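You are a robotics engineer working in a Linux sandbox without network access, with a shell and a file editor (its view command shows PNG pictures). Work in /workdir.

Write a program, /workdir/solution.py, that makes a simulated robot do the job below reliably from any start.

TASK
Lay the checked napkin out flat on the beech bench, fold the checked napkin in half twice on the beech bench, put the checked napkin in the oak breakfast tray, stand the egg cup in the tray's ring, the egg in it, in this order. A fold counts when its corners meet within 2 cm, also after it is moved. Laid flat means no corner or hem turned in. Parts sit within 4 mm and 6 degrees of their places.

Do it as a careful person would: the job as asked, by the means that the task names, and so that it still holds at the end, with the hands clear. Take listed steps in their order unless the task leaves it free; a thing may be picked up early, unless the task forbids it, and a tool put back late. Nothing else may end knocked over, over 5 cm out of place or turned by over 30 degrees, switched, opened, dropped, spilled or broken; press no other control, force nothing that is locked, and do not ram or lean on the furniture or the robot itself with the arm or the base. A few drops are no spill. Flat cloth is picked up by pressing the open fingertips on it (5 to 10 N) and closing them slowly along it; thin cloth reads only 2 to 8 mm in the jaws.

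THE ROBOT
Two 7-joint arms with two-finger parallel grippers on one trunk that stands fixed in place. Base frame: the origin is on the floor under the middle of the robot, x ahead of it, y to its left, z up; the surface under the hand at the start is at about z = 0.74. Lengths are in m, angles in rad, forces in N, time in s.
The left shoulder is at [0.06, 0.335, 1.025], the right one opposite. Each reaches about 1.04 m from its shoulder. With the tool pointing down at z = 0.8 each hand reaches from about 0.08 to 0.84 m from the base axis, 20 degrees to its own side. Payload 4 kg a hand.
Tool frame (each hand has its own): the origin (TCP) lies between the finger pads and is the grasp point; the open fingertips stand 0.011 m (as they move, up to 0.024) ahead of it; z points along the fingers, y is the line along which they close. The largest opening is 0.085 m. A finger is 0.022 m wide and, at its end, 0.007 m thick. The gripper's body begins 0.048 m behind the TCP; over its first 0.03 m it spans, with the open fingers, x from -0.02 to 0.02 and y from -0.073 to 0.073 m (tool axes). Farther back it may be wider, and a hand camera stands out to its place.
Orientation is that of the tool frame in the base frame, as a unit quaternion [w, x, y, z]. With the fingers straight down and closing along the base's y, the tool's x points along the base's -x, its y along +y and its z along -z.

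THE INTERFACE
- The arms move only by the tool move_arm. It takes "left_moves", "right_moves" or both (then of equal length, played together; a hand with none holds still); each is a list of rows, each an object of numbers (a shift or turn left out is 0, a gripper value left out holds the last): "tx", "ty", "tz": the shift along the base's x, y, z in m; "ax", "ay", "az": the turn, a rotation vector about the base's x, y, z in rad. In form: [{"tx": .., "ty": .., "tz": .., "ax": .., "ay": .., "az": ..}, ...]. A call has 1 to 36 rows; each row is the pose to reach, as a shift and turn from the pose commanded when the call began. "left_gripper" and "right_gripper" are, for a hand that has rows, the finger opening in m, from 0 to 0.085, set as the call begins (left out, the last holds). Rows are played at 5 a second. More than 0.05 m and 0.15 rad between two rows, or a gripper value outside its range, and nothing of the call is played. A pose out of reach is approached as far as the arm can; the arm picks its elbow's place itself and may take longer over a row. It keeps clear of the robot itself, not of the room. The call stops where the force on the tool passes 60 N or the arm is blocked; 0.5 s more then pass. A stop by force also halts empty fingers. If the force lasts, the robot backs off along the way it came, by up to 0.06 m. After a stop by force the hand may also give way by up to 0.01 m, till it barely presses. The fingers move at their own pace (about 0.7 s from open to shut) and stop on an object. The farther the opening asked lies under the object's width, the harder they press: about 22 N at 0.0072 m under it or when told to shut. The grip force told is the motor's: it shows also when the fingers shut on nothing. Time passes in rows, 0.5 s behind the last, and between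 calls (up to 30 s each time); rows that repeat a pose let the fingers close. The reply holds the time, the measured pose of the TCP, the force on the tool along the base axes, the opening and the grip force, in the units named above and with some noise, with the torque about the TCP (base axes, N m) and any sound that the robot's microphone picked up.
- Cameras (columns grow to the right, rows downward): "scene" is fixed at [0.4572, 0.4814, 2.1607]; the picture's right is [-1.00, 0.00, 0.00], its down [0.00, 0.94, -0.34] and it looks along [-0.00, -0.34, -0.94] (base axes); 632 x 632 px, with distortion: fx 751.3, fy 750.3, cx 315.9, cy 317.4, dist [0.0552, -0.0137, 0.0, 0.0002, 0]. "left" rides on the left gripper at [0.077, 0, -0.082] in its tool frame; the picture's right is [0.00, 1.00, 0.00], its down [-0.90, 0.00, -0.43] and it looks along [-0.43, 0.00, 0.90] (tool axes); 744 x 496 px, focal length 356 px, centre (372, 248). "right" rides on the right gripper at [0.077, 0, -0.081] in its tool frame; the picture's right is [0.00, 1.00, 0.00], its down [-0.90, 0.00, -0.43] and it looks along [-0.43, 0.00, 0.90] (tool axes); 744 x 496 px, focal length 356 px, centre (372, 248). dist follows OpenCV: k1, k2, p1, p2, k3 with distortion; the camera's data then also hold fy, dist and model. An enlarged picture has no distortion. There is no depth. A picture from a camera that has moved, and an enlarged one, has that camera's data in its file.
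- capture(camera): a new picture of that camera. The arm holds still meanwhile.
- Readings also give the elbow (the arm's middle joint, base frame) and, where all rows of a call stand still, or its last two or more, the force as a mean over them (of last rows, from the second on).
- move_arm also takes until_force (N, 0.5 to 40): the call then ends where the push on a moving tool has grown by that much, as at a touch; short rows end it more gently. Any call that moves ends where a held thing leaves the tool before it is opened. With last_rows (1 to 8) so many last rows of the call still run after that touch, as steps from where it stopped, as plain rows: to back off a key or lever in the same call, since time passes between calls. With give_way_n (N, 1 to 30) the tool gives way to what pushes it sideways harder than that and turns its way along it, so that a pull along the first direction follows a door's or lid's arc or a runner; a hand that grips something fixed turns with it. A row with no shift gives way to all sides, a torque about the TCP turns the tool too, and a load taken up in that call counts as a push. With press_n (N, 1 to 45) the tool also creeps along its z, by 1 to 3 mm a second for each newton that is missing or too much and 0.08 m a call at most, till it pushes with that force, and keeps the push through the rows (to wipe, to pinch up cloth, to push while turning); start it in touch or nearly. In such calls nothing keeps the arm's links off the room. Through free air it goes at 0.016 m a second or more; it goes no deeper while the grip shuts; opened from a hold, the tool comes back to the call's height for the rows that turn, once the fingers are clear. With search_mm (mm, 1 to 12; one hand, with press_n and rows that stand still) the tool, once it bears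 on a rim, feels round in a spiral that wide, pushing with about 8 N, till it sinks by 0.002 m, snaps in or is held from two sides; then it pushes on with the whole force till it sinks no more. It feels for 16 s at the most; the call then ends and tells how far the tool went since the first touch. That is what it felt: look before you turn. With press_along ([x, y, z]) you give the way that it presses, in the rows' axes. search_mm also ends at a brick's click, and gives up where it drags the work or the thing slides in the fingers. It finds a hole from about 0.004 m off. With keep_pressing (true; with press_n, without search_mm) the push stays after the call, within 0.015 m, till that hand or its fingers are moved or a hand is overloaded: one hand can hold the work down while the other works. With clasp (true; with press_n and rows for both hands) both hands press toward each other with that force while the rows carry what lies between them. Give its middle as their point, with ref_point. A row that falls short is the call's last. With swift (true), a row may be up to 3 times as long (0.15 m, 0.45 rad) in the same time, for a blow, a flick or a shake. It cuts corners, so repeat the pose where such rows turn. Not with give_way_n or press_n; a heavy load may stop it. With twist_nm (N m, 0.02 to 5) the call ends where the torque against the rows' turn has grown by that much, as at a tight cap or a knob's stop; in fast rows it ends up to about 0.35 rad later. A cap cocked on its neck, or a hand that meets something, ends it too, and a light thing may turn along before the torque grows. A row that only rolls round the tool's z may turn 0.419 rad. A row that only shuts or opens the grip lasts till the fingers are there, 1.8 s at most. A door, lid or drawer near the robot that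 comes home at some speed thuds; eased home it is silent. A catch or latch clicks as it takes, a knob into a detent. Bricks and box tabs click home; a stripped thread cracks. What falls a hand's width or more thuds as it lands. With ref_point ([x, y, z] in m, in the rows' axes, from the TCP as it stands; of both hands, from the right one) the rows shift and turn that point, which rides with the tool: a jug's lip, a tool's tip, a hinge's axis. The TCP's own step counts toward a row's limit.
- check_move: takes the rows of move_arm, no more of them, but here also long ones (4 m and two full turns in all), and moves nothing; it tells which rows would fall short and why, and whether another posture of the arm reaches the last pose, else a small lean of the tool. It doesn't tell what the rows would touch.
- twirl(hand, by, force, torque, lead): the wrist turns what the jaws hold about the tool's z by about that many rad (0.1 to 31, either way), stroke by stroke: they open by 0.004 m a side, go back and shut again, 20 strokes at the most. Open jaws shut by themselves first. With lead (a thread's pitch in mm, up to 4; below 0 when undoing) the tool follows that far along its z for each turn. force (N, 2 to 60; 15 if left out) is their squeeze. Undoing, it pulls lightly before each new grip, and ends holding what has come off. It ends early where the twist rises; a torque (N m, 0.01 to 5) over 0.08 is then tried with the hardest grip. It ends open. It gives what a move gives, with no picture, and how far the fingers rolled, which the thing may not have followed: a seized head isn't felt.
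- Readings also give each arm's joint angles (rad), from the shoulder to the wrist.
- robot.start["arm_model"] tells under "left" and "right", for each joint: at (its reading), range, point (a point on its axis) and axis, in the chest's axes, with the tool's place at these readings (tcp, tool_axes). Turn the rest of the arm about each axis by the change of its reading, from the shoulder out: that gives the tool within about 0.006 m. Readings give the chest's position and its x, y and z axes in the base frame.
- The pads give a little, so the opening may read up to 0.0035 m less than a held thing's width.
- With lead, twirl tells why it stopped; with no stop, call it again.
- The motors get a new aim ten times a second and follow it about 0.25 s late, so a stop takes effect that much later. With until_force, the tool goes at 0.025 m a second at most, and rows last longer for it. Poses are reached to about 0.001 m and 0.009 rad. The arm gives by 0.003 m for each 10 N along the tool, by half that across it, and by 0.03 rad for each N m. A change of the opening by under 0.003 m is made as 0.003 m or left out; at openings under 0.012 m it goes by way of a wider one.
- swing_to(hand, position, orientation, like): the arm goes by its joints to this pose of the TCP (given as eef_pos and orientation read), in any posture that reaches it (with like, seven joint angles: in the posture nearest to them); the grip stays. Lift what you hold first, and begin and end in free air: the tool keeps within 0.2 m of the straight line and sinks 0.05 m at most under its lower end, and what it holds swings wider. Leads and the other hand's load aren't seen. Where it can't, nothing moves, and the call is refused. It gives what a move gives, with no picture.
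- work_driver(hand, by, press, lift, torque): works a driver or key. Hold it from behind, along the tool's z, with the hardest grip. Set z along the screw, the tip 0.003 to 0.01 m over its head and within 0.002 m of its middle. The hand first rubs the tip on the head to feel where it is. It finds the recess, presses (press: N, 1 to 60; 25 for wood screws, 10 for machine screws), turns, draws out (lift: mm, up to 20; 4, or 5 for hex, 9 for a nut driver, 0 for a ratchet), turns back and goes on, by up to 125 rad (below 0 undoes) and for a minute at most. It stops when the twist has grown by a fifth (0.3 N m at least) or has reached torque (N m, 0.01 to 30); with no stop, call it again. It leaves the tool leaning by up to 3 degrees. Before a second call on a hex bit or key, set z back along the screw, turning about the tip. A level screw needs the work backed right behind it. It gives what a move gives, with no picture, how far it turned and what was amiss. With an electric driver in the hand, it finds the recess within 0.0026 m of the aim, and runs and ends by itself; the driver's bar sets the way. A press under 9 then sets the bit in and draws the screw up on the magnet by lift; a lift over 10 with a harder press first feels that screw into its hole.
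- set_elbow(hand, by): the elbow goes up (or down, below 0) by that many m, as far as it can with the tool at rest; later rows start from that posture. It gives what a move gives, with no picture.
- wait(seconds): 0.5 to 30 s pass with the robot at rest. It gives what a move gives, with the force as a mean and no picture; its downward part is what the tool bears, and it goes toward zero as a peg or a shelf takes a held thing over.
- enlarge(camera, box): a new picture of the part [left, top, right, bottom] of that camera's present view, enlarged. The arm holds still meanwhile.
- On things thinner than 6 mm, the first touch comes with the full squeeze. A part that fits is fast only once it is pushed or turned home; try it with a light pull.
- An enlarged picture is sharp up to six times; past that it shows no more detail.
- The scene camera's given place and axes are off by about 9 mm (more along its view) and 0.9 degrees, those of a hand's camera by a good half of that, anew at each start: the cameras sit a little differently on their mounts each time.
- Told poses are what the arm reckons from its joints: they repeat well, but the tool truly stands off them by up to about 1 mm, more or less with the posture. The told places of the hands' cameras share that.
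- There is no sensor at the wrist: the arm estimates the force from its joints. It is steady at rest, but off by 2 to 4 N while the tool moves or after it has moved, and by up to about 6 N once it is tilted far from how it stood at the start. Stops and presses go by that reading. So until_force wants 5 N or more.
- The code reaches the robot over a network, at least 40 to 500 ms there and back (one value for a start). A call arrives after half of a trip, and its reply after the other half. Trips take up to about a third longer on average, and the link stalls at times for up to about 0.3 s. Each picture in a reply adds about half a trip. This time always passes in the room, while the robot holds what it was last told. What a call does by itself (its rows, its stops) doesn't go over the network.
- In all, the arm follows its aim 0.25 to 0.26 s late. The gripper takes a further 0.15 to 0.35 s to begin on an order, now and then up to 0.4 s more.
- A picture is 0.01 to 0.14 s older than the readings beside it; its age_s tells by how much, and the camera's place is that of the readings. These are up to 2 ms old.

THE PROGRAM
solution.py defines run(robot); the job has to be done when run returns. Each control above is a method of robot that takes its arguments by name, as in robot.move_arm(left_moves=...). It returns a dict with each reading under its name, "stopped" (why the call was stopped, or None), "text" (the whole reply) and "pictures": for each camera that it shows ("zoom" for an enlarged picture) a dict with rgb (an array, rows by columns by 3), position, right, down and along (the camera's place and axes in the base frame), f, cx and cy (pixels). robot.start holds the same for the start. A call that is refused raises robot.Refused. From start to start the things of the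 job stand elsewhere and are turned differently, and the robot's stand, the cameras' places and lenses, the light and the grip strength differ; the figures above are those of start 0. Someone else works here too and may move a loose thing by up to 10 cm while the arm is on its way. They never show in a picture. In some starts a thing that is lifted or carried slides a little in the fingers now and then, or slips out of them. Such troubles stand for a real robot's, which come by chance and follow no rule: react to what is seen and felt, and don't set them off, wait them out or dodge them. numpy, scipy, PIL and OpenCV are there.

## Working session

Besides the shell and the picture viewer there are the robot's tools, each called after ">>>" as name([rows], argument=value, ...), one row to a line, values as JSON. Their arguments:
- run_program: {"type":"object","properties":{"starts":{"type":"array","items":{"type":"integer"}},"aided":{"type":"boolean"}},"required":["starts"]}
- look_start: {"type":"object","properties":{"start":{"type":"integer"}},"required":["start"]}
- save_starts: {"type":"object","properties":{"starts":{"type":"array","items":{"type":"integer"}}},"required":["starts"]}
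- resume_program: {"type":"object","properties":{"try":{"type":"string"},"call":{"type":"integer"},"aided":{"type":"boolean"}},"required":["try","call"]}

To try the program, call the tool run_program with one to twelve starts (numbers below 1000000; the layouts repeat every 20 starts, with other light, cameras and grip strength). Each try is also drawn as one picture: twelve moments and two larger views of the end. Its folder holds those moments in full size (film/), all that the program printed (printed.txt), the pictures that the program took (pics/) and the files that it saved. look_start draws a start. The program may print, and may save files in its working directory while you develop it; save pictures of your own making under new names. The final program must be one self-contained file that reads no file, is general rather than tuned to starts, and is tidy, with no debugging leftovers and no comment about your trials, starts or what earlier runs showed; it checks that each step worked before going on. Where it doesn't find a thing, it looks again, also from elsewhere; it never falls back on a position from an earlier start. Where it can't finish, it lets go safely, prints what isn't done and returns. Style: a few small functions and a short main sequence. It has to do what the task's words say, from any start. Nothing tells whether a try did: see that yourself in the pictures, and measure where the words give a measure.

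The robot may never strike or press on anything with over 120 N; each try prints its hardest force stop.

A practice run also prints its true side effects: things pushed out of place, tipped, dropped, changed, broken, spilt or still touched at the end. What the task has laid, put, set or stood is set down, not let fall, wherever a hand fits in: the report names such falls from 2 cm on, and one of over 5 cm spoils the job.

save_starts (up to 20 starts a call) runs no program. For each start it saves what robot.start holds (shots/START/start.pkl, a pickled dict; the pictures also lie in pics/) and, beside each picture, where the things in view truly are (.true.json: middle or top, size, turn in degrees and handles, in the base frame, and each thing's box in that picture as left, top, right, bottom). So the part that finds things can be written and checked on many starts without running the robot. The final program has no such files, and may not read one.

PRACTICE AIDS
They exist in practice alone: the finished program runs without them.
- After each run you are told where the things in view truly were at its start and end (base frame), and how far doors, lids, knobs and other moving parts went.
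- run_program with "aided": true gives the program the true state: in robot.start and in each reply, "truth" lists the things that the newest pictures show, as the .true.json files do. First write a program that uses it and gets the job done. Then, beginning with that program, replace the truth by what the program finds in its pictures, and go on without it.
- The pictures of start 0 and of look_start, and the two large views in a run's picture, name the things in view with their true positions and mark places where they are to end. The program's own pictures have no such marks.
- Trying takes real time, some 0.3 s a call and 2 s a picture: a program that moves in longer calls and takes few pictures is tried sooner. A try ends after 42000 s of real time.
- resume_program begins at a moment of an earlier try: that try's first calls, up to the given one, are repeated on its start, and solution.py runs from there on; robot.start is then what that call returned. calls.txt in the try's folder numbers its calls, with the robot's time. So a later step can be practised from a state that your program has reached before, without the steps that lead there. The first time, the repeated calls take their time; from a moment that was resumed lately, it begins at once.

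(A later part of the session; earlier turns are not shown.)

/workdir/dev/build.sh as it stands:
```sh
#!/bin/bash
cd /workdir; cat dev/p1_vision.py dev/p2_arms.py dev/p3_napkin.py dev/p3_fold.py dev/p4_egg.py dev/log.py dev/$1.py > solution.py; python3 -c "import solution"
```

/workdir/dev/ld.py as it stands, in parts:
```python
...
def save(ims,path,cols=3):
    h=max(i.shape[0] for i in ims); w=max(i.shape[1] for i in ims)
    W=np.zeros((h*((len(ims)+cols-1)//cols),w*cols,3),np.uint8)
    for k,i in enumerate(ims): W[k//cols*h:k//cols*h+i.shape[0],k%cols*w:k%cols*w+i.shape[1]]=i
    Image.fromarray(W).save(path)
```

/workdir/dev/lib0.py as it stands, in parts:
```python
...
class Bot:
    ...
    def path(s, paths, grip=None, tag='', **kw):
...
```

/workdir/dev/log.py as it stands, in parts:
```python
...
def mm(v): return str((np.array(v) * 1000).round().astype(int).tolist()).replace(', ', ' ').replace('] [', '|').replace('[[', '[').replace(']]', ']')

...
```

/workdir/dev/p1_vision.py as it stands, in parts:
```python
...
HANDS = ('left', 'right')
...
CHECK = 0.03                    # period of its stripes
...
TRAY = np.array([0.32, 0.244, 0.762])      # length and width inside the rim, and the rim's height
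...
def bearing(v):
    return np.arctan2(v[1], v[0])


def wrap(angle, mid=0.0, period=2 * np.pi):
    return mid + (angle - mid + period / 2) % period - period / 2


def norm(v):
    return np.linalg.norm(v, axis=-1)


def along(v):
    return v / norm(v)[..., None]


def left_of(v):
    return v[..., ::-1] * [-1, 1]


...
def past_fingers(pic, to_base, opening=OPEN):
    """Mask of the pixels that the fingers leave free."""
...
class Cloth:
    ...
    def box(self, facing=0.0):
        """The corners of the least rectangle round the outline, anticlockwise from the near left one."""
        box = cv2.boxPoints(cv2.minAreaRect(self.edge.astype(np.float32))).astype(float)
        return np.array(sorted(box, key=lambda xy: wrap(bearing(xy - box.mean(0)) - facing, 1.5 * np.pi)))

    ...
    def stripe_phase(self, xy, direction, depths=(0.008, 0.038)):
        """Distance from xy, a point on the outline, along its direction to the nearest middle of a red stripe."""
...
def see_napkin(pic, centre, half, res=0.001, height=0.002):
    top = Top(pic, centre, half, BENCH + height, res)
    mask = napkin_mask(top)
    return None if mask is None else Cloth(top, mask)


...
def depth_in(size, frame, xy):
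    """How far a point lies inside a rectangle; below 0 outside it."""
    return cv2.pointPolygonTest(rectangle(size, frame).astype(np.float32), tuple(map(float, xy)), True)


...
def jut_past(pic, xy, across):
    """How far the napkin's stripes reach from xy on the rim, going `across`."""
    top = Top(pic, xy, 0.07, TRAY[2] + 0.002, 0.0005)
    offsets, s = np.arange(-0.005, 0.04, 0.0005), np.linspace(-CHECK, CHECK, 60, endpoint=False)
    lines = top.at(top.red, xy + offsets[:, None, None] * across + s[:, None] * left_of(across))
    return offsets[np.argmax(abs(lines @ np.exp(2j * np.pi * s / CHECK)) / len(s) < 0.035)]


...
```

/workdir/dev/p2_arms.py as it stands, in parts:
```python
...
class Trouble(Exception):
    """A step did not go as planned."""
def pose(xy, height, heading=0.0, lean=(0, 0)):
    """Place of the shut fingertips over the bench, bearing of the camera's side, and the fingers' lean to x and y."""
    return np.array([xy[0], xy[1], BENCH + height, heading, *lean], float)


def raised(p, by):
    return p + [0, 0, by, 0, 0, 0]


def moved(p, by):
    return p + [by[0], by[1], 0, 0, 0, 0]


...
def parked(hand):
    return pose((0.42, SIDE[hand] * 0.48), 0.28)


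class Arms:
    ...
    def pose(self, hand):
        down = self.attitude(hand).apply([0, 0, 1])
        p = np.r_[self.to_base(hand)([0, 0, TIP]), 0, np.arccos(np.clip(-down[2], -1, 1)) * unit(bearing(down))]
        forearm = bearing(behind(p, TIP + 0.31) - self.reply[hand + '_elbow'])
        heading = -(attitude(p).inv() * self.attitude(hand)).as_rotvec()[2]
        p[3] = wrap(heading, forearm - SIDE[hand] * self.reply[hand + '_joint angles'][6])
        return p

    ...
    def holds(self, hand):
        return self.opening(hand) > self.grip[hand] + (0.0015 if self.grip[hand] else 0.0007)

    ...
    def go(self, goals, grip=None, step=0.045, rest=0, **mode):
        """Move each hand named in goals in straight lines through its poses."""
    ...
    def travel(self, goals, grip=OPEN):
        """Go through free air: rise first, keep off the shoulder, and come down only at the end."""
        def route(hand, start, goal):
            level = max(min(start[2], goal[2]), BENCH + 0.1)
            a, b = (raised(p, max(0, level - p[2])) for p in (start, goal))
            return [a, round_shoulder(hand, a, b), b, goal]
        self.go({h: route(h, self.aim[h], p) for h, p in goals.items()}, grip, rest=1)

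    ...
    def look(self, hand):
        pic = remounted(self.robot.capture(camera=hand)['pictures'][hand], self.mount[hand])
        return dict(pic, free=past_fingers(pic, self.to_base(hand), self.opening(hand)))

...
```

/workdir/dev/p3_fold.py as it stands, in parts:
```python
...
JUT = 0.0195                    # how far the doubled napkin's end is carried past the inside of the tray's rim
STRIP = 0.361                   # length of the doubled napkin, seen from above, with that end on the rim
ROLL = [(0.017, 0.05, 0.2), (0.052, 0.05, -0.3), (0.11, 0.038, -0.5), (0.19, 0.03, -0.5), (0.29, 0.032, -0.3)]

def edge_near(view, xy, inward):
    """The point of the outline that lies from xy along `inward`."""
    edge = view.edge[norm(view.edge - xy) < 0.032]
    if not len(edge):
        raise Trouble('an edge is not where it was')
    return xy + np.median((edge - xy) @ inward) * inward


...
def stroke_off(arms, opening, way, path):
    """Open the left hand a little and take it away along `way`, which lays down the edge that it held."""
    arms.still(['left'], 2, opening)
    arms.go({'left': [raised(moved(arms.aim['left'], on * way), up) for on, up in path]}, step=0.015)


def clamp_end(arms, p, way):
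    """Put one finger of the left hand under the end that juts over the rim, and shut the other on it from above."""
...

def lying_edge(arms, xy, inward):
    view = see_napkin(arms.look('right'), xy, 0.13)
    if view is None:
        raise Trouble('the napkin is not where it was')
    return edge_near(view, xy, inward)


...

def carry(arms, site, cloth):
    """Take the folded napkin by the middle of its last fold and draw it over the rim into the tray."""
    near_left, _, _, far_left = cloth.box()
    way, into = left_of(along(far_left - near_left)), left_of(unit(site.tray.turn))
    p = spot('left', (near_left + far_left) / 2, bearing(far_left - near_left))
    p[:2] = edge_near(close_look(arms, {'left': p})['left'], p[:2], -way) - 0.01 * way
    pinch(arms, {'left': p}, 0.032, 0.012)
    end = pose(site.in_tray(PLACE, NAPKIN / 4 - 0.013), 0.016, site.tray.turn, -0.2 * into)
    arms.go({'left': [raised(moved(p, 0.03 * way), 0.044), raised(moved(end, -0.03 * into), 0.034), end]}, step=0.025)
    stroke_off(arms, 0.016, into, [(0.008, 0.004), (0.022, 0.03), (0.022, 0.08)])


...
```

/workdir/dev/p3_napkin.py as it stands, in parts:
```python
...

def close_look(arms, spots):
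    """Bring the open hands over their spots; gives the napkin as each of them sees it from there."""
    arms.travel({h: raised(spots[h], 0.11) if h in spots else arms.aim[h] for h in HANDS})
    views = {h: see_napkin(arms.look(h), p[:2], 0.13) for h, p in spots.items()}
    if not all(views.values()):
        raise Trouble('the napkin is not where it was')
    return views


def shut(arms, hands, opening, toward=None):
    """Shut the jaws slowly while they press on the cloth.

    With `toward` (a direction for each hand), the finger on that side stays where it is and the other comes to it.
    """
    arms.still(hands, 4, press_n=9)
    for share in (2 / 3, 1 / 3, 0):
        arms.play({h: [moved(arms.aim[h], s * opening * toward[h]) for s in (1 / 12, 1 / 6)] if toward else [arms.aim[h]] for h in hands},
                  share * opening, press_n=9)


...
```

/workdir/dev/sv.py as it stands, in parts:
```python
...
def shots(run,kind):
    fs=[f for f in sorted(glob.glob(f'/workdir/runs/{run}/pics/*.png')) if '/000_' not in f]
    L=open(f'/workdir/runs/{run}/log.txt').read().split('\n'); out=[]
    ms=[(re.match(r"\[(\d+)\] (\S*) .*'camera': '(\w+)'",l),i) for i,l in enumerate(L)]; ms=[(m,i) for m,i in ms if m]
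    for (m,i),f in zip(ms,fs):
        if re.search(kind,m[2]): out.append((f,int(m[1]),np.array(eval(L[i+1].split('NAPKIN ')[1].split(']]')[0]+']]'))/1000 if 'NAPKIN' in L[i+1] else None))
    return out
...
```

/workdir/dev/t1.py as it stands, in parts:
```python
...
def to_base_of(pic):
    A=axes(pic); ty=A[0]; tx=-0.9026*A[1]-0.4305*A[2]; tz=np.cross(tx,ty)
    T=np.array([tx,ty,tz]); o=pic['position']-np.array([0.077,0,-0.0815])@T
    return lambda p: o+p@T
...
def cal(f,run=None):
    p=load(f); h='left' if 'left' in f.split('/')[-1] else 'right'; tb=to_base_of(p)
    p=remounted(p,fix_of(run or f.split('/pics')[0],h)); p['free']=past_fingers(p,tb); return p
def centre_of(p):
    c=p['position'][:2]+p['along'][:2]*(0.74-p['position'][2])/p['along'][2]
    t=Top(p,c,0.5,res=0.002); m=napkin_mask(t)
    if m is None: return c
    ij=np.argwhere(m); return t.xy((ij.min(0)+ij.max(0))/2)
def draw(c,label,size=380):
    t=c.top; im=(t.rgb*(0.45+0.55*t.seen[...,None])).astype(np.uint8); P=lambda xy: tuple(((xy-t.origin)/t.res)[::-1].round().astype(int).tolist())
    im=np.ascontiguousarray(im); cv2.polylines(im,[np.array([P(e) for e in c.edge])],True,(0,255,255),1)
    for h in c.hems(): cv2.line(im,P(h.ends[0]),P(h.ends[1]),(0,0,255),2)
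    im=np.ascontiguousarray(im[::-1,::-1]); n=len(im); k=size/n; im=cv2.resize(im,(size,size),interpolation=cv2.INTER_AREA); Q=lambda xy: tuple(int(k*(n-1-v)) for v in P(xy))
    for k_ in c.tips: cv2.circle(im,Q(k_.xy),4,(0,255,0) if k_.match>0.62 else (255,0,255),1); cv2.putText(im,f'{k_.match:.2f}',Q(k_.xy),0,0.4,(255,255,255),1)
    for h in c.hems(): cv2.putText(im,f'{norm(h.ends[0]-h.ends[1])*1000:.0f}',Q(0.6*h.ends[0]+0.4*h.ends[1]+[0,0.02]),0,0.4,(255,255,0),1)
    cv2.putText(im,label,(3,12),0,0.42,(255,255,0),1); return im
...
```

```bash
cd /workdir; cat dev/t1.py | head -40; ls runs/182_start114/pics | head -40; python3 -c "
import json,glob
f=sorted(glob.glob('runs/182_start114/pics/*.json'))[3]; print(f, open(f).read()[:600])"
```

```text
import sys; sys.path.insert(0,'/workdir/dev')
from p1_vision import *; from ld import *
import pickle, os
def to_base_of(pic):
    A=axes(pic); ty=A[0]; tx=-0.9026*A[1]-0.4305*A[2]; tz=np.cross(tx,ty)
    T=np.array([tx,ty,tz]); o=pic['position']-np.array([0.077,0,-0.0815])@T
    return lambda p: o+p@T
FIX={}
def fix_of(run,h):
    if (run,h) not in FIX:
        p=load(sorted(glob.glob(f'{run}/pics/*_{h}.png'))[0]); FIX[run,h]=mount_error(p,to_base_of(p))
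    return FIX[run,h]
def cal(f,run=None):
    p=load(f); h='left' if 'left' in f.split('/')[-1] else 'right'; tb=to_base_of(p)
    p=remounted(p,fix_of(run or f.split('/pics')[0],h)); p['free']=past_fingers(p,tb); return p
def centre_of(p):
    c=p['position'][:2]+p['along'][:2]*(0.74-p['position'][2])/p['along'][2]
    t=Top(p,c,0.5,res=0.002); m=napkin_mask(t)
    if m is None: return c
    ij=np.argwhere(m); return t.xy((ij.min(0)+ij.max(0))/2)
def draw(c,label,size=380):
    t=c.top; im=(t.rgb*(0.45+0.55*t.seen[...,None])).astype(np.uint8); P=lambda xy: tuple(((xy-t.origin)/t.res)[::-1].round().astype(int).tolist())
    im=np.ascontiguousarray(im); cv2.polylines(im,[np.array([P(e) for e in c.edge])],True,(0,255,255),1)
    for h in c.hems(): cv2.line(im,P(h.ends[0]),P(h.ends[1]),(0,0,255),2)
    im=np.ascontiguousarray(im[::-1,::-1]); n=len(im); k=size/n; im=cv2.resize(im,(size,size),interpolation=cv2.INTER_AREA); Q=lambda xy: tuple(int(k*(n-1-v)) for v in P(xy))
    for k_ in c.tips: cv2.circle(im,Q(k_.xy),4,(0,255,0) if k_.match>0.62 else (255,0,255),1); cv2.putText(im,f'{k_.match:.2f}',Q(k_.xy),0,0.4,(255,255,255),1)
    for h in c.hems(): cv2.putText(im,f'{norm(h.ends[0]-h.ends[1])*1000:.0f}',Q(0.6*h.ends[0]+0.4*h.ends[1]+[0,0.02]),0,0.4,(255,255,0),1)
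    cv2.putText(im,label,(3,12),0,0.42,(255,255,0),1); return im
if __name__=='__main__':
    ims=[]
    for f in sys.argv[3:]:
        p=cal(f); c=see_napkin(p,centre_of(p),float(sys.argv[2]))
        if c: ims.append(draw(c,f.replace('/pics','')[5:-4]))
    save(ims,'/tmp/a.png',int(sys.argv[1]))
116_left.json
116_left.png
118_left.json
118_left.png
119_right.json
119_right.png
121_left.json
121_left.png
123_left.json
123_left.png
124_right.json
124_right.png
130_left.json
130_left.png
136_right.json
136_right.png
139_right.json
139_right.png
141_left.json
141_left.png
154_left.json
154_left.png
runs/182_start114/pics/121_left.json {"position": [0.4125, 0.0511, 1.162], "right": [-0.002, -1.0, 0.0005], "down": [-0.9864, 0.0021, 0.1641], "along": [-0.1641, -0.0001, -0.9864], "f": 355.8, "cx": 372.0, "cy": 248.0, "age_s": 0.024}
```

```bash
cd /workdir; cat > dev/t6.py <<'EOF'
import sys; sys.path.insert(0,'/workdir/dev')
from t1 import *
ims=[]
for run,end,true in (('181_start89',(441,-203),8),('182_start114',(374,-105),17),('183_start100',(486,-154),9),('184_start80',(490,-153),11)):
    fs=sorted(glob.glob(f'runs/{run}/pics/*.png')); end=np.array(end)/1000; way=np.array([0,-1.])
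    pre=cal(fs[-6]); hold=cal(fs[-5]); hold['free']=past_fingers(hold,to_base_of(hold),0.0)
    out=[]
    for back in (0.06,0.075,0.09,0.105,0.12):
        P=end-back*way
        a=see_napkin(pre,P,0.13); b=see_napkin(hold,P,0.13,height=0.004)
        out.append(wrap(b.stripe_phase(P,way,(0.0,0.07))-a.stripe_phase(P,way,(0.0,0.07))-CHECK/2,0.008,CHECK)*1000)
    print(run,true,np.round(out)); ims+=[draw(a,run,260),draw(b,run,260)]
save(ims,'/tmp/a.png',4)
EOF
python3 dev/t6.py
```

```text
181_start89 8 [ 9. 11. 11. 12. 11.]
182_start114 17 [18. 18. 19. 18. 18.]
183_start100 9 [12. 12. 12. 11. 10.]
184_start80 11 [11. 11. 12. 13. 13.]
```

View /tmp/a.png

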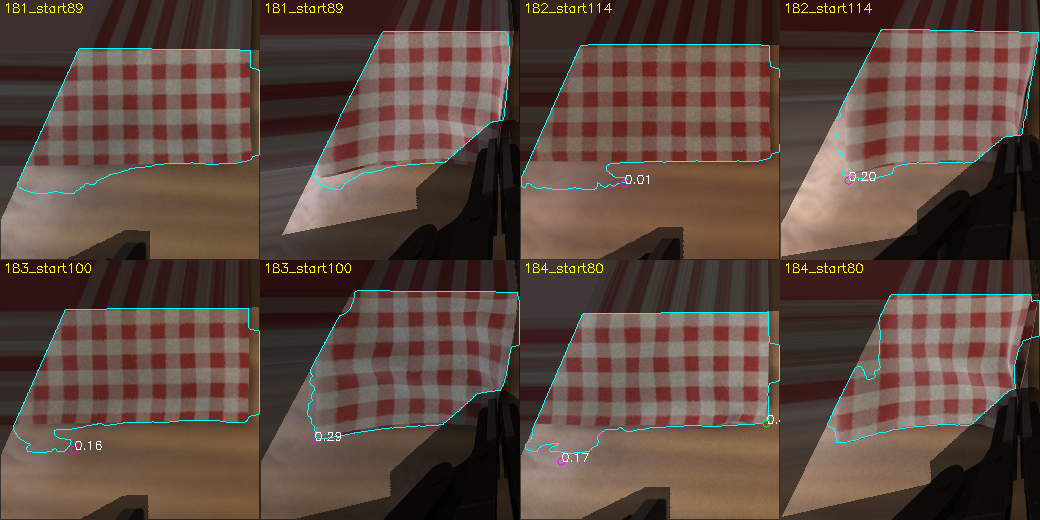

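```bash
cd /workdir; python3 - <<'EOF'
s=open('dev/p3_fold.py').read()
a=s.index('def lying_edge'); b=s.index('def carry')
s=s[:a]+'''def roll_over(arms, rim, end, under):
    """Roll the held end from the rim to the other end, and on until its stripes lie over those seen `under` it."""
    way, heading = along(end - rim), arms.aim['left'][3]
    path = ROLL + [(norm(end - rim) - 0.02, 0.028, -0.15)]
    arms.go({'left': [pose(rim + on * way, height, heading, lean * way) for on, height, lean in path]}, step=0.025, rest=1)
    xy = end - 0.1 * way
    shift = np.subtract(*(view.stripe_phase(xy, way, (0, 0.07)) for view in (near_view(arms, 'left', xy, 0.004), under)))
    print('pred', mm(wrap(shift - CHECK / 2, 0.002, CHECK)))
    arms.go({'left': moved(arms.aim['left'], max(0, LAP - wrap(shift - CHECK / 2, 0.002, CHECK)) * way)}, step=0.008)
    if not arms.holds('left'):
        raise Trouble('the napkin slipped')
    stroke_off(arms, 0.012, way, [(0.015, 0.002), (0.04, 0.006), (0.045, 0.05)])


def fold_again(arms, site, cloth):
    """Take the doubled napkin by the end on the rim and roll that end over, low down, onto the other one."""
    near_left, near_right, far_right, far_left = cloth.box()
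    way = along(near_right + far_right - near_left - far_left)
    end = near_right + 0.035 * left_of(way)
    rim, watch = end + depth_in(TRAY, site.tray, end) * way, pose(end - (0.03, 0), 0.11)
    arms.travel({'left': pose(rim - (0.05, 0), 0.08), 'right': watch})
    jut, under = jut_past(arms.look('left'), rim, -way), near_view(arms, 'right', end - 0.04 * way)
    end = edge_near(under, end, -way)
    print('jut', mm(jut))
    if not 0.007 < jut < 0.026:
        raise Trouble('the end of the napkin does not jut over the rim')
    clamp_end(arms, pose(rim + min(0.009, 0.021 - jut) * way, 0.029, bearing(left_of(way)), way), way)
    roll_over(arms, rim, end, under)
    arms.travel({'left': parked('left')})
    arms.travel({'right': watch})
    lap = (edge_near(near_view(arms, 'right', end), end, -way) - end) @ way
    print('lap', mm(lap))
    if lap > 0.018:
        raise Trouble('the second fold reaches too far')


'''+s[b:]
s=s.replace("STRIP = 0.361                   # length of the doubled napkin, seen from above, with that end on the rim\n","LAP = 0.0105                    # how far the second fold is to lap over; lifting it by its crease takes that back\n")
open('dev/p3_fold.py','w').write(s)
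s=open('dev/p3_napkin.py').read()
a=s.index('def close_look'); b=s.index('def shut')
s=s[:a]+'''def near_view(arms, hand, xy, height=0.002):
    view = see_napkin(arms.look(hand), xy, 0.13, height=height)
    if view is None:
        raise Trouble('the napkin is not where it was')
    return view


def close_look(arms, spots):
    """Bring the open hands over their spots; gives the napkin as each of them sees it from there."""
    arms.travel({h: raised(spots[h], 0.11) if h in spots else arms.aim[h] for h in HANDS})
    return {h: near_view(arms, h, p[:2]) for h, p in spots.items()}


'''+s[b:]
open('dev/p3_napkin.py','w').write(s)
EOF
dev/build.sh x35; cat dev/sv.py; for r in runs/065_*; do echo "== $r"; grep -v "^  \[" $r/printed.txt | tr '\n' ' ' | sed 's/\[[0-9]*\] t=/\n/g' | cut -c1-100 | head -9 | tr '\n' ';' | tr -s ' ' | cut -c1-560; echo; done
```

```text
"""sv.py cols half kind runs... : draw the pictures taken by function `kind` in these runs"""
import sys,re; sys.path.insert(0,'/workdir/dev')
from t1 import *
def shots(run,kind):
    fs=[f for f in sorted(glob.glob(f'/workdir/runs/{run}/pics/*.png')) if '/000_' not in f]
    L=open(f'/workdir/runs/{run}/log.txt').read().split('\n'); out=[]
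    ms=[(re.match(r"\[(\d+)\] (\S*) .*'camera': '(\w+)'",l),i) for i,l in enumerate(L)]; ms=[(m,i) for m,i in ms if m]
    for (m,i),f in zip(ms,fs):
        if re.search(kind,m[2]): out.append((f,int(m[1]),np.array(eval(L[i+1].split('NAPKIN ')[1].split(']]')[0]+']]'))/1000 if 'NAPKIN' in L[i+1] else None))
    return out
if __name__=='__main__':
    cols,half,kind=int(sys.argv[1]),float(sys.argv[2]),sys.argv[3]; ims=[]; sl=eval('slice(%s)'%os.environ.get('N','99')); SZ=int(os.environ.get('SZ',300))
    for run in sys.argv[4:]:
        for f,n,K in shots(run,kind)[sl]:
            if 'scene' in f: continue
            p=cal(f); c=see_napkin(p,centre_of(p),half)
            if not c: continue
            im=draw(c,f"{run.replace('_start','s')} [{n}] {f[-12:-4]}",SZ)
            if K is not None:
                for j,k in enumerate(K): cv2.putText(im,str(j),tuple(int(SZ*(1-v/(2*half)))+d for v,d in zip((k[:2]-c.top.origin)[::-1],(-3,4))),0,0.4,(0,255,0),1)
            ims.append(im)
    save(ims,'/tmp/a.png',cols)
== runs/065_start100
variant along press 0.006 0.3 ;12 seen 0.27 corner ;68 seen 0.60 [38] ['pinch', 'lift', 'go'] stopped in row 3 (left hand): the held thing left the to;96 seen 0.60 hem ;134 seen 0.92 m0.24 [316 350 377 366] h-0.03 | 0.92 [354 294 364 375] 0.762 smooth ;152 seen 0.92 m0.67 [334 348 372 364] h-0.47 | 0.93 [351 309 366 372] 0.761 smooth ;170 seen 0.97 | 0.92 [330 365 365 372] 0.756 hem ;207 seen 0.97 m0.71 [373 371 354 371] h0.77 | 0.97 [372 375 369 353] 0.75 smooth ;224 seen 0.99 m0.81 [369 378 375 374] h0.78 | 1.0 [377 370 375 374] 0.745 ;

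== runs/065_start101
variant across lean 0.007 0.25 ;13 seen 0.32 corner ;74 seen 0.49 [39] ['hang_flat', 'drape', 'go'] stopped in row 17 (left hand): the held thing left ;116 seen 0.18 corner ;177 seen 0.46 [79] ['hang_flat', 'drape', 'go'] ['right hand out of reach, approached as far as t;

== runs/065_start102
variant along press 0.009 0.2 ;12 seen 0.26 corner ;71 seen 0.50 part hem ;112 seen 0.87 | 0.86 [270 351 358 324] 0.765 part hem ;156 seen 0.79 hem ;197 seen 0.86 part hem ;234 seen 0.82 corner ;296 seen 0.65 TROUBLE a pinch took no cloth ;328 seen 0.65 hem ;

== runs/065_start110
variant diag press 0.009 0.2 ;12 seen 0.26 corner ;72 seen 0.58 [38] ['pinch', 'lift', 'go'] stopped in row 3 (right hand): the held thing left the t;102 seen 0.59 [50] ['hang_flat', 'drape', 'go'] stopped in row 18 (left hand): the held thing left;145 seen 0.18 [76] ['pinch', 'lift', 'go'] stopped in row 3 (left hand): the held thing left the t;212 seen 0.18 corner ;278 seen 0.54 [117] ['hang_flat', 'drape', 'go'] stopped in row 8 (right hand): the held thing lef;323 seen 0.29 END time limit ;

== runs/065_start114
variant across press 0.006 0.3 ;13 seen 0.30 corner ;76 seen 0.57 hem ;119 seen 0.97 m0.21 [370 349 375 368] h0.20 | 0.96 [341 371 370 376] 0.757 smooth ;136 seen 0.98 m0.27 [383 366 376 370] h0.15 | 0.98 [357 369 371 376] 0.755 smooth ;151 seen 0.99 m0.76 [379 373 375 372] h0.74 | 1.0 [366 372 374 376] 0.75 ;186 seen 0.51 FOLD 1 box [379. 192.] fill 0.97 at [0.506 0.071] pairs [4, 5] [[-185 -2 0] [-190 -2;210 seen 0.50 FOLD 1 box [380. 192.] fill 0.96 at [0.507 0.093] pairs [3, 5] [[-179 3 1] [-184 3 -;257 seen 0.27 FOLD 2 box [197. 200.] fill 0.94 at [

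== runs/065_start80
variant across press 0.007 0.25 ;12 seen 0.27 [15] ['spread', 'open_out', 'go'] stopped in row 27 (right hand): the held thing left;42 seen 0.23 corner ;97 seen 0.46 part hem ;137 seen 0.95 m0.03 [338 340 379 370] h-0.90 | 0.94 [367 338 330 376] 0.767 smooth ;155 seen 1.02 m0.00 [367 364 375 386] h-0.38 | 0.96 [372 353 350 372] 0.749 [71] ['spread', 'smoot;170 seen 1.00 | 0.96 [366 362 348 372] 0.749 hem ;211 seen 0.97 m0.03 [373 354 366 364] h0.01 | 0.96 [368 367 349 359] 0.756 smooth ;228 seen 0.99 m0.63 [372 363 371 374] h0.80 | 0.98 [374 365 364 370]

== runs/065_start81
variant across lean 0.009 0.2 ;13 seen 0.32 [15] ['spread', 'open_out', 'go'] stopped in row 13 (right hand): the held thing left;48 seen 0.46 corner ;110 seen 0.62 hem ;150 seen 0.97 | 0.96 [367 338 354 364] 0.759 hem ;189 seen 0.97 m0.02 [375 362 368 346] h0.47 | 0.95 [368 337 358 363] 0.753 hem ;227 seen 0.91 m0.20 [377 372 371 336] h-0.68 | 0.89 [369 315 361 362] 0.761 hem ;266 seen 0.98 m0.08 [376 361 379 332] h-0.82 | 0.97 [350 374 360 332] 0.761 smooth ;287 seen 0.98 m0.16 [358 367 382 335] h-0.56 | 0.97 [360 352 367 337] 0.759 [119] ['hang_flat',

== runs/065_start82
variant diag press 0.006 0.3 ;12 seen 0.26 corner ;68 seen 0.61 TROUBLE a pinch took no cloth ;101 seen 0.61 [54] ['hang_flat', 'drape', 'go'] stopped in row 18 (right hand): the held thing lef;148 seen 0.69 TROUBLE a pinch took no cloth ;183 seen 0.70 TROUBLE a pinch took no cloth ;217 seen 0.70 hem ;255 seen 0.97 | 0.97 [359 355 321 354] 0.756 corner ;308 seen 0.49 TROUBLE a pinch took no cloth ;

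== runs/065_start87
variant diag press 0.007 0.25 ;12 seen 0.28 [26] ['pinch', 'lift', 'go'] stopped in row 3 (left hand): the held thing left the to;77 seen 0.31 corner ;137 seen 0.47 corner ;200 seen 0.40 [90] ['pinch', 'lift', 'go'] stopped in row 3 (right hand): the held thing left the ;234 seen 0.41 [106] ['hang_flat', 'drape', 'go'] stopped in row 19 (right hand): the held thing le;275 seen 0.72 TROUBLE a pinch took no cloth ;304 seen 0.72 hem ;345 seen 0.96 | 0.96 [363 339 346 362] 0.753 [152] ['pinch', 'lift', 'go'] stopped in row 3 (right;

== runs/065_start89
variant along press 0.007 0.25 ;23 seen 0.32 corner ;89 seen 0.63 [39] ['pinch', 'lift', 'go'] stopped in row 3 (right hand): the held thing left the t;121 seen 0.63 [53] ['pinch', 'lift', 'go'] stopped in row 3 (right hand): the held thing left the ;148 seen 0.62 hem ;189 seen 0.97 m0.76 [360 363 375 365] h0.80 | 0.96 [360 361 366 378] 0.749 smooth ;206 seen 0.99 m0.77 [379 373 371 369] h0.82 | 0.99 [372 377 372 374] 0.747 ;246 seen 0.50 FOLD 1 box [381. 191.] fill 0.97 at [ 0.504 -0.046] pairs [3, 6] [[-184 1 2] [-188 4;273 seen 0.50 FOLD 1 box [380. 1

== runs/065_start90
variant across press 0.009 0.2 ;12 seen 0.27 TROUBLE a pinch took no cloth ;45 seen 0.29 corner ;108 seen 0.60 hem ;149 seen 0.98 m0.51 [357 363 376 351] h-0.52 | 0.97 [362 358 358 374] 0.752 hem ;190 seen 0.95 m0.25 [374 330 372 354] h-0.22 | 0.95 [314 368 356 357] 0.758 smooth ;210 seen 0.99 m0.04 [364 349 380 364] h-0.17 | 0.98 [340 352 365 349] 0.754 smooth ;234 seen 0.99 m0.06 [373 348 377 367] h-0.06 | 0.99 [340 366 366 345] 0.76 hem ;278 seen 0.91 m0.00 [350 339 350 374] h-0.42 | 0.9 [341 341 321 336] 0.765 hem ;

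== runs/065_start94
variant across lean 0.006 0.3 ;12 seen 0.30 corner ;72 seen 0.51 [38] ['pinch', 'lift', 'go'] stopped in row 3 (left hand): the held thing left the to;103 seen 0.51 [52] ['pinch', 'lift', 'go'] stopped in row 3 (left hand): the held thing left the t;130 seen 0.51 corner ;184 seen 0.39 [90] ['hang_flat', 'drape', 'go'] ['left hand out of reach, approached as far as th;
```

>>> resume_program(try="152_start114", call=86, aided=true)

```text
start 114: the program ran to its end; ended at 260 s after 35 calls; force stops 0; side effects: none; picture: runs/190_start114/film.png
truly, at the start (base frame, m): checked napkin middle [0.579, -0.349, 0.758], its own corners [[0.608, -0.276, 0.745], [0.68, -0.346, 0.743], [0.608, -0.473, 0.741], [0.411, -0.302, 0.741]], 30% lying open; beech bench top [0.585, 0.19, 0.74], turned -90.0 degrees; oak breakfast tray top [0.443, 0.37, 0.746], turned -90.0 degrees; egg cup middle [0.299, -0.333, 0.771], turned -8.0 degrees; boiled egg middle [0.312, -0.244, 0.777], turned -8.0 degrees; egg board middle [0.305, -0.288, 0.752], turned -8.0 degrees; oak breakfast tray middle [0.405, 0.37, 0.751], turned -90.0 degrees
truly, at the end (base frame, m): checked napkin middle [0.437, 0.37, 0.748], its own corners [[0.353, 0.278, 0.748], [0.352, 0.272, 0.747], [0.351, 0.277, 0.75], [0.353, 0.277, 0.747]], 25% lying open; beech bench top [0.585, 0.19, 0.74], turned -90.0 degrees; oak breakfast tray top [0.443, 0.37, 0.746], turned -90.0 degrees; egg cup middle [0.299, -0.333, 0.771], turned -8.0 degrees; boiled egg middle [0.312, -0.244, 0.777], turned -8.0 degrees; oak breakfast tray middle [0.405, 0.37, 0.751], turned -90.0 degrees; egg board middle [0.305, -0.288, 0.752], turned -8.0 degrees
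FOLD 1 box [190 305] fill 0.98 match [None, 0.92, 0.64, None] pairs [2, 7] [345 -103 1|344 268 26|347 264 21|346 -105 1]
jut 17
pred 5
lap 17
[21] t=233 seen 0.26 FOLD 2 box [197 197] fill 0.94 match [0.23, 0.44, 0.74, 0.06] pairs [18] [347 -105 2|346 -123 1|347 -116 4|347 -106 1]
carried
[35] t=259 seen 0.27 TRAY box [197 204] fill 0.93 match [0.1, 0.37, 0.42, 0.21] pairs [6] [353 278 8|352 272 7|351 277 10|353 277 7]
```

>>> resume_program(try="151_start89", call=106, aided=true)

```text
start 89: the program ran to its end; ended at 323 s after 35 calls; force stops 0; side effects: none; picture: runs/191_start89/film.png
truly, at the start (base frame, m): checked napkin middle [0.645, -0.366, 0.758], its own corners [[0.687, -0.331, 0.741], [0.738, -0.406, 0.743], [0.624, -0.445, 0.74], [0.543, -0.239, 0.741]], 31% lying open; beech bench top [0.635, 0.09, 0.74], turned -90.0 degrees; oak breakfast tray top [0.493, 0.27, 0.746], turned -90.0 degrees; egg cup middle [0.345, -0.441, 0.771], turned 4.0 degrees; boiled egg middle [0.344, -0.361, 0.777], turned -2.0 degrees; egg board middle [0.343, -0.406, 0.752], turned -2.0 degrees; oak breakfast tray middle [0.455, 0.27, 0.751], turned -90.0 degrees
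truly, at the end (base frame, m): checked napkin middle [0.49, 0.272, 0.748], its own corners [[0.408, 0.178, 0.748], [0.404, 0.175, 0.748], [0.404, 0.177, 0.749], [0.408, 0.177, 0.747]], 26% lying open; beech bench top [0.635, 0.09, 0.74], turned -90.0 degrees; oak breakfast tray top [0.493, 0.27, 0.746], turned -90.0 degrees; egg cup middle [0.345, -0.441, 0.771], turned 4.0 degrees; boiled egg middle [0.344, -0.361, 0.777], turned -2.0 degrees; oak breakfast tray middle [0.455, 0.27, 0.751], turned -90.0 degrees; egg board middle [0.343, -0.406, 0.752], turned -2.0 degrees
FOLD 1 box [191 305] fill 0.98 match [None, 0.93, 0.54, None] pairs [4, 6] [411 -204 5|403 165 25|407 164 21|411 -205 1]
jut 15
pred 0
lap 12
[21] t=295 seen 0.26 FOLD 2 box [197 195] fill 0.95 match [0.11, 0.54, 0.57, 0.06] pairs [11] [411 -205 2|409 -216 1|411 -213 3|411 -205 1]
carried
[35] t=323 seen 0.27 TRAY box [197 203] fill 0.95 match [0.26, 0.75, 0.01, 0.15] pairs [5] [408 178 8|404 175 8|404 177 9|408 177 7]
```

```bash
cd /workdir; cp dev/p3_fold.py dev/p3_fold_v1.py; python3 - <<'EOF'
import sys; sys.path.insert(0,'dev')
import os
from sv import *
ims=[]
want={'065_start100':[0,1,3,6],'065_start102':[0,1,2,3],'065_start114':[0,1,2,4],'065_start90':[1,2,3,4],'065_start81':[1,2,3,4],'065_start94':[0,1,4,5]}
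for run,idx in want.items():
    S=[s for s in shots(run,'survey') if 'scene' not in s[0]]
    # keep last picture of each survey
    S=[s for s,t in zip(S,S[1:]+[(0,999,0)]) if t[1]-s[1]>3]
    for i in idx:
        if i>=len(S): continue
        f,n,K=S[i]; p=cal(f); half=0.3; c=see_napkin(p,centre_of(p),half); SZ=320
        im=draw(c,f"{run[9:]} [{n}]",SZ)
        if K is not None:
            for j,k in enumerate(K): cv2.putText(im,str(j),tuple(int(SZ*(1-v/(2*half)))+d for v,d in zip((k[:2]-c.top.origin)[::-1],(-3,4))),0,0.45,(0,255,0),1)
        ims.append(im)
save(ims,'/tmp/a.png',4)
EOF
```

```text
Traceback (most recent call last):
  File "<stdin>", line 17, in <module>
  File "/workdir/dev/ld.py", line 9, in save
    h=max(i.shape[0] for i in ims); w=max(i.shape[1] for i in ims)
ValueError: max() iterable argument is empty
```

View /tmp/a.png

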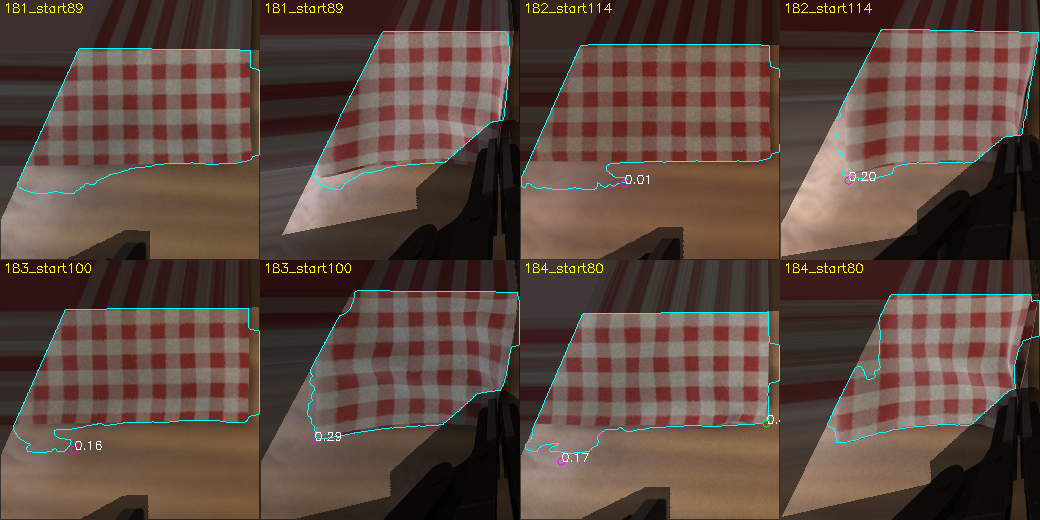

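```bash
cd /workdir; ls; ls dev; wc -l dev/p1_vision.py dev/p2_arms.py dev/p3_napkin.py dev/p3_fold.py dev/p4_egg.py dev/log.py; cat dev/build.sh
```

```text
__pycache__
dev
pics
runs
shots
solution.py
start0
act1.py
build.sh
cal.py
crop.py
e1.py
e10.py
e11.py
e2.py
e3.py
e4.py
e5.py
e6.py
e7.py
e8.py
e9.py
ids.py
kin.py
last.sh
ld.py
lib0.py
lib1.py
lock
log.py
lp.py
m.py
mock.py
p1_vision.py
p2_arms.py
p3_fold.py
p3_fold_v1.py
p3_napkin.py
p3_old.py
p3_v2.py
p3_v3.py
p3_v4.py
p3_v5.py
p4_egg.py
sv.py
t1.py
t2.py
t3.py
t4.py
t5.py
t6.py
tops.py
vis.py
x1.py
x10.py
x11.py
x12.py
x13.py
x14.py
x15.py
x16.py
x17.py
x18.py
x19.py
x2.py
x20.py
x21.py
x22.py
x23.py
x24.py
x25.py
x26.py
x27.py
x28.py
x29.py
x3.py
x30.py
x31.py
x32.py
x33.py
x34.py
x35.py
x36.py
x37.py
x38.py
x39.py
x4.py
x40.py
x5.py
x6.py
x7.py
x8.py
x9.py
zm.py
zz.py
  377 dev/p1_vision.py
  161 dev/p2_arms.py
  318 dev/p3_napkin.py
  127 dev/p3_fold.py
  132 dev/p4_egg.py
   96 dev/log.py
 1211 total
#!/bin/bash
cd /workdir; cat dev/p1_vision.py dev/p2_arms.py dev/p3_napkin.py dev/p3_fold.py dev/p4_egg.py dev/log.py dev/$1.py > solution.py; python3 -c "import solution"
```

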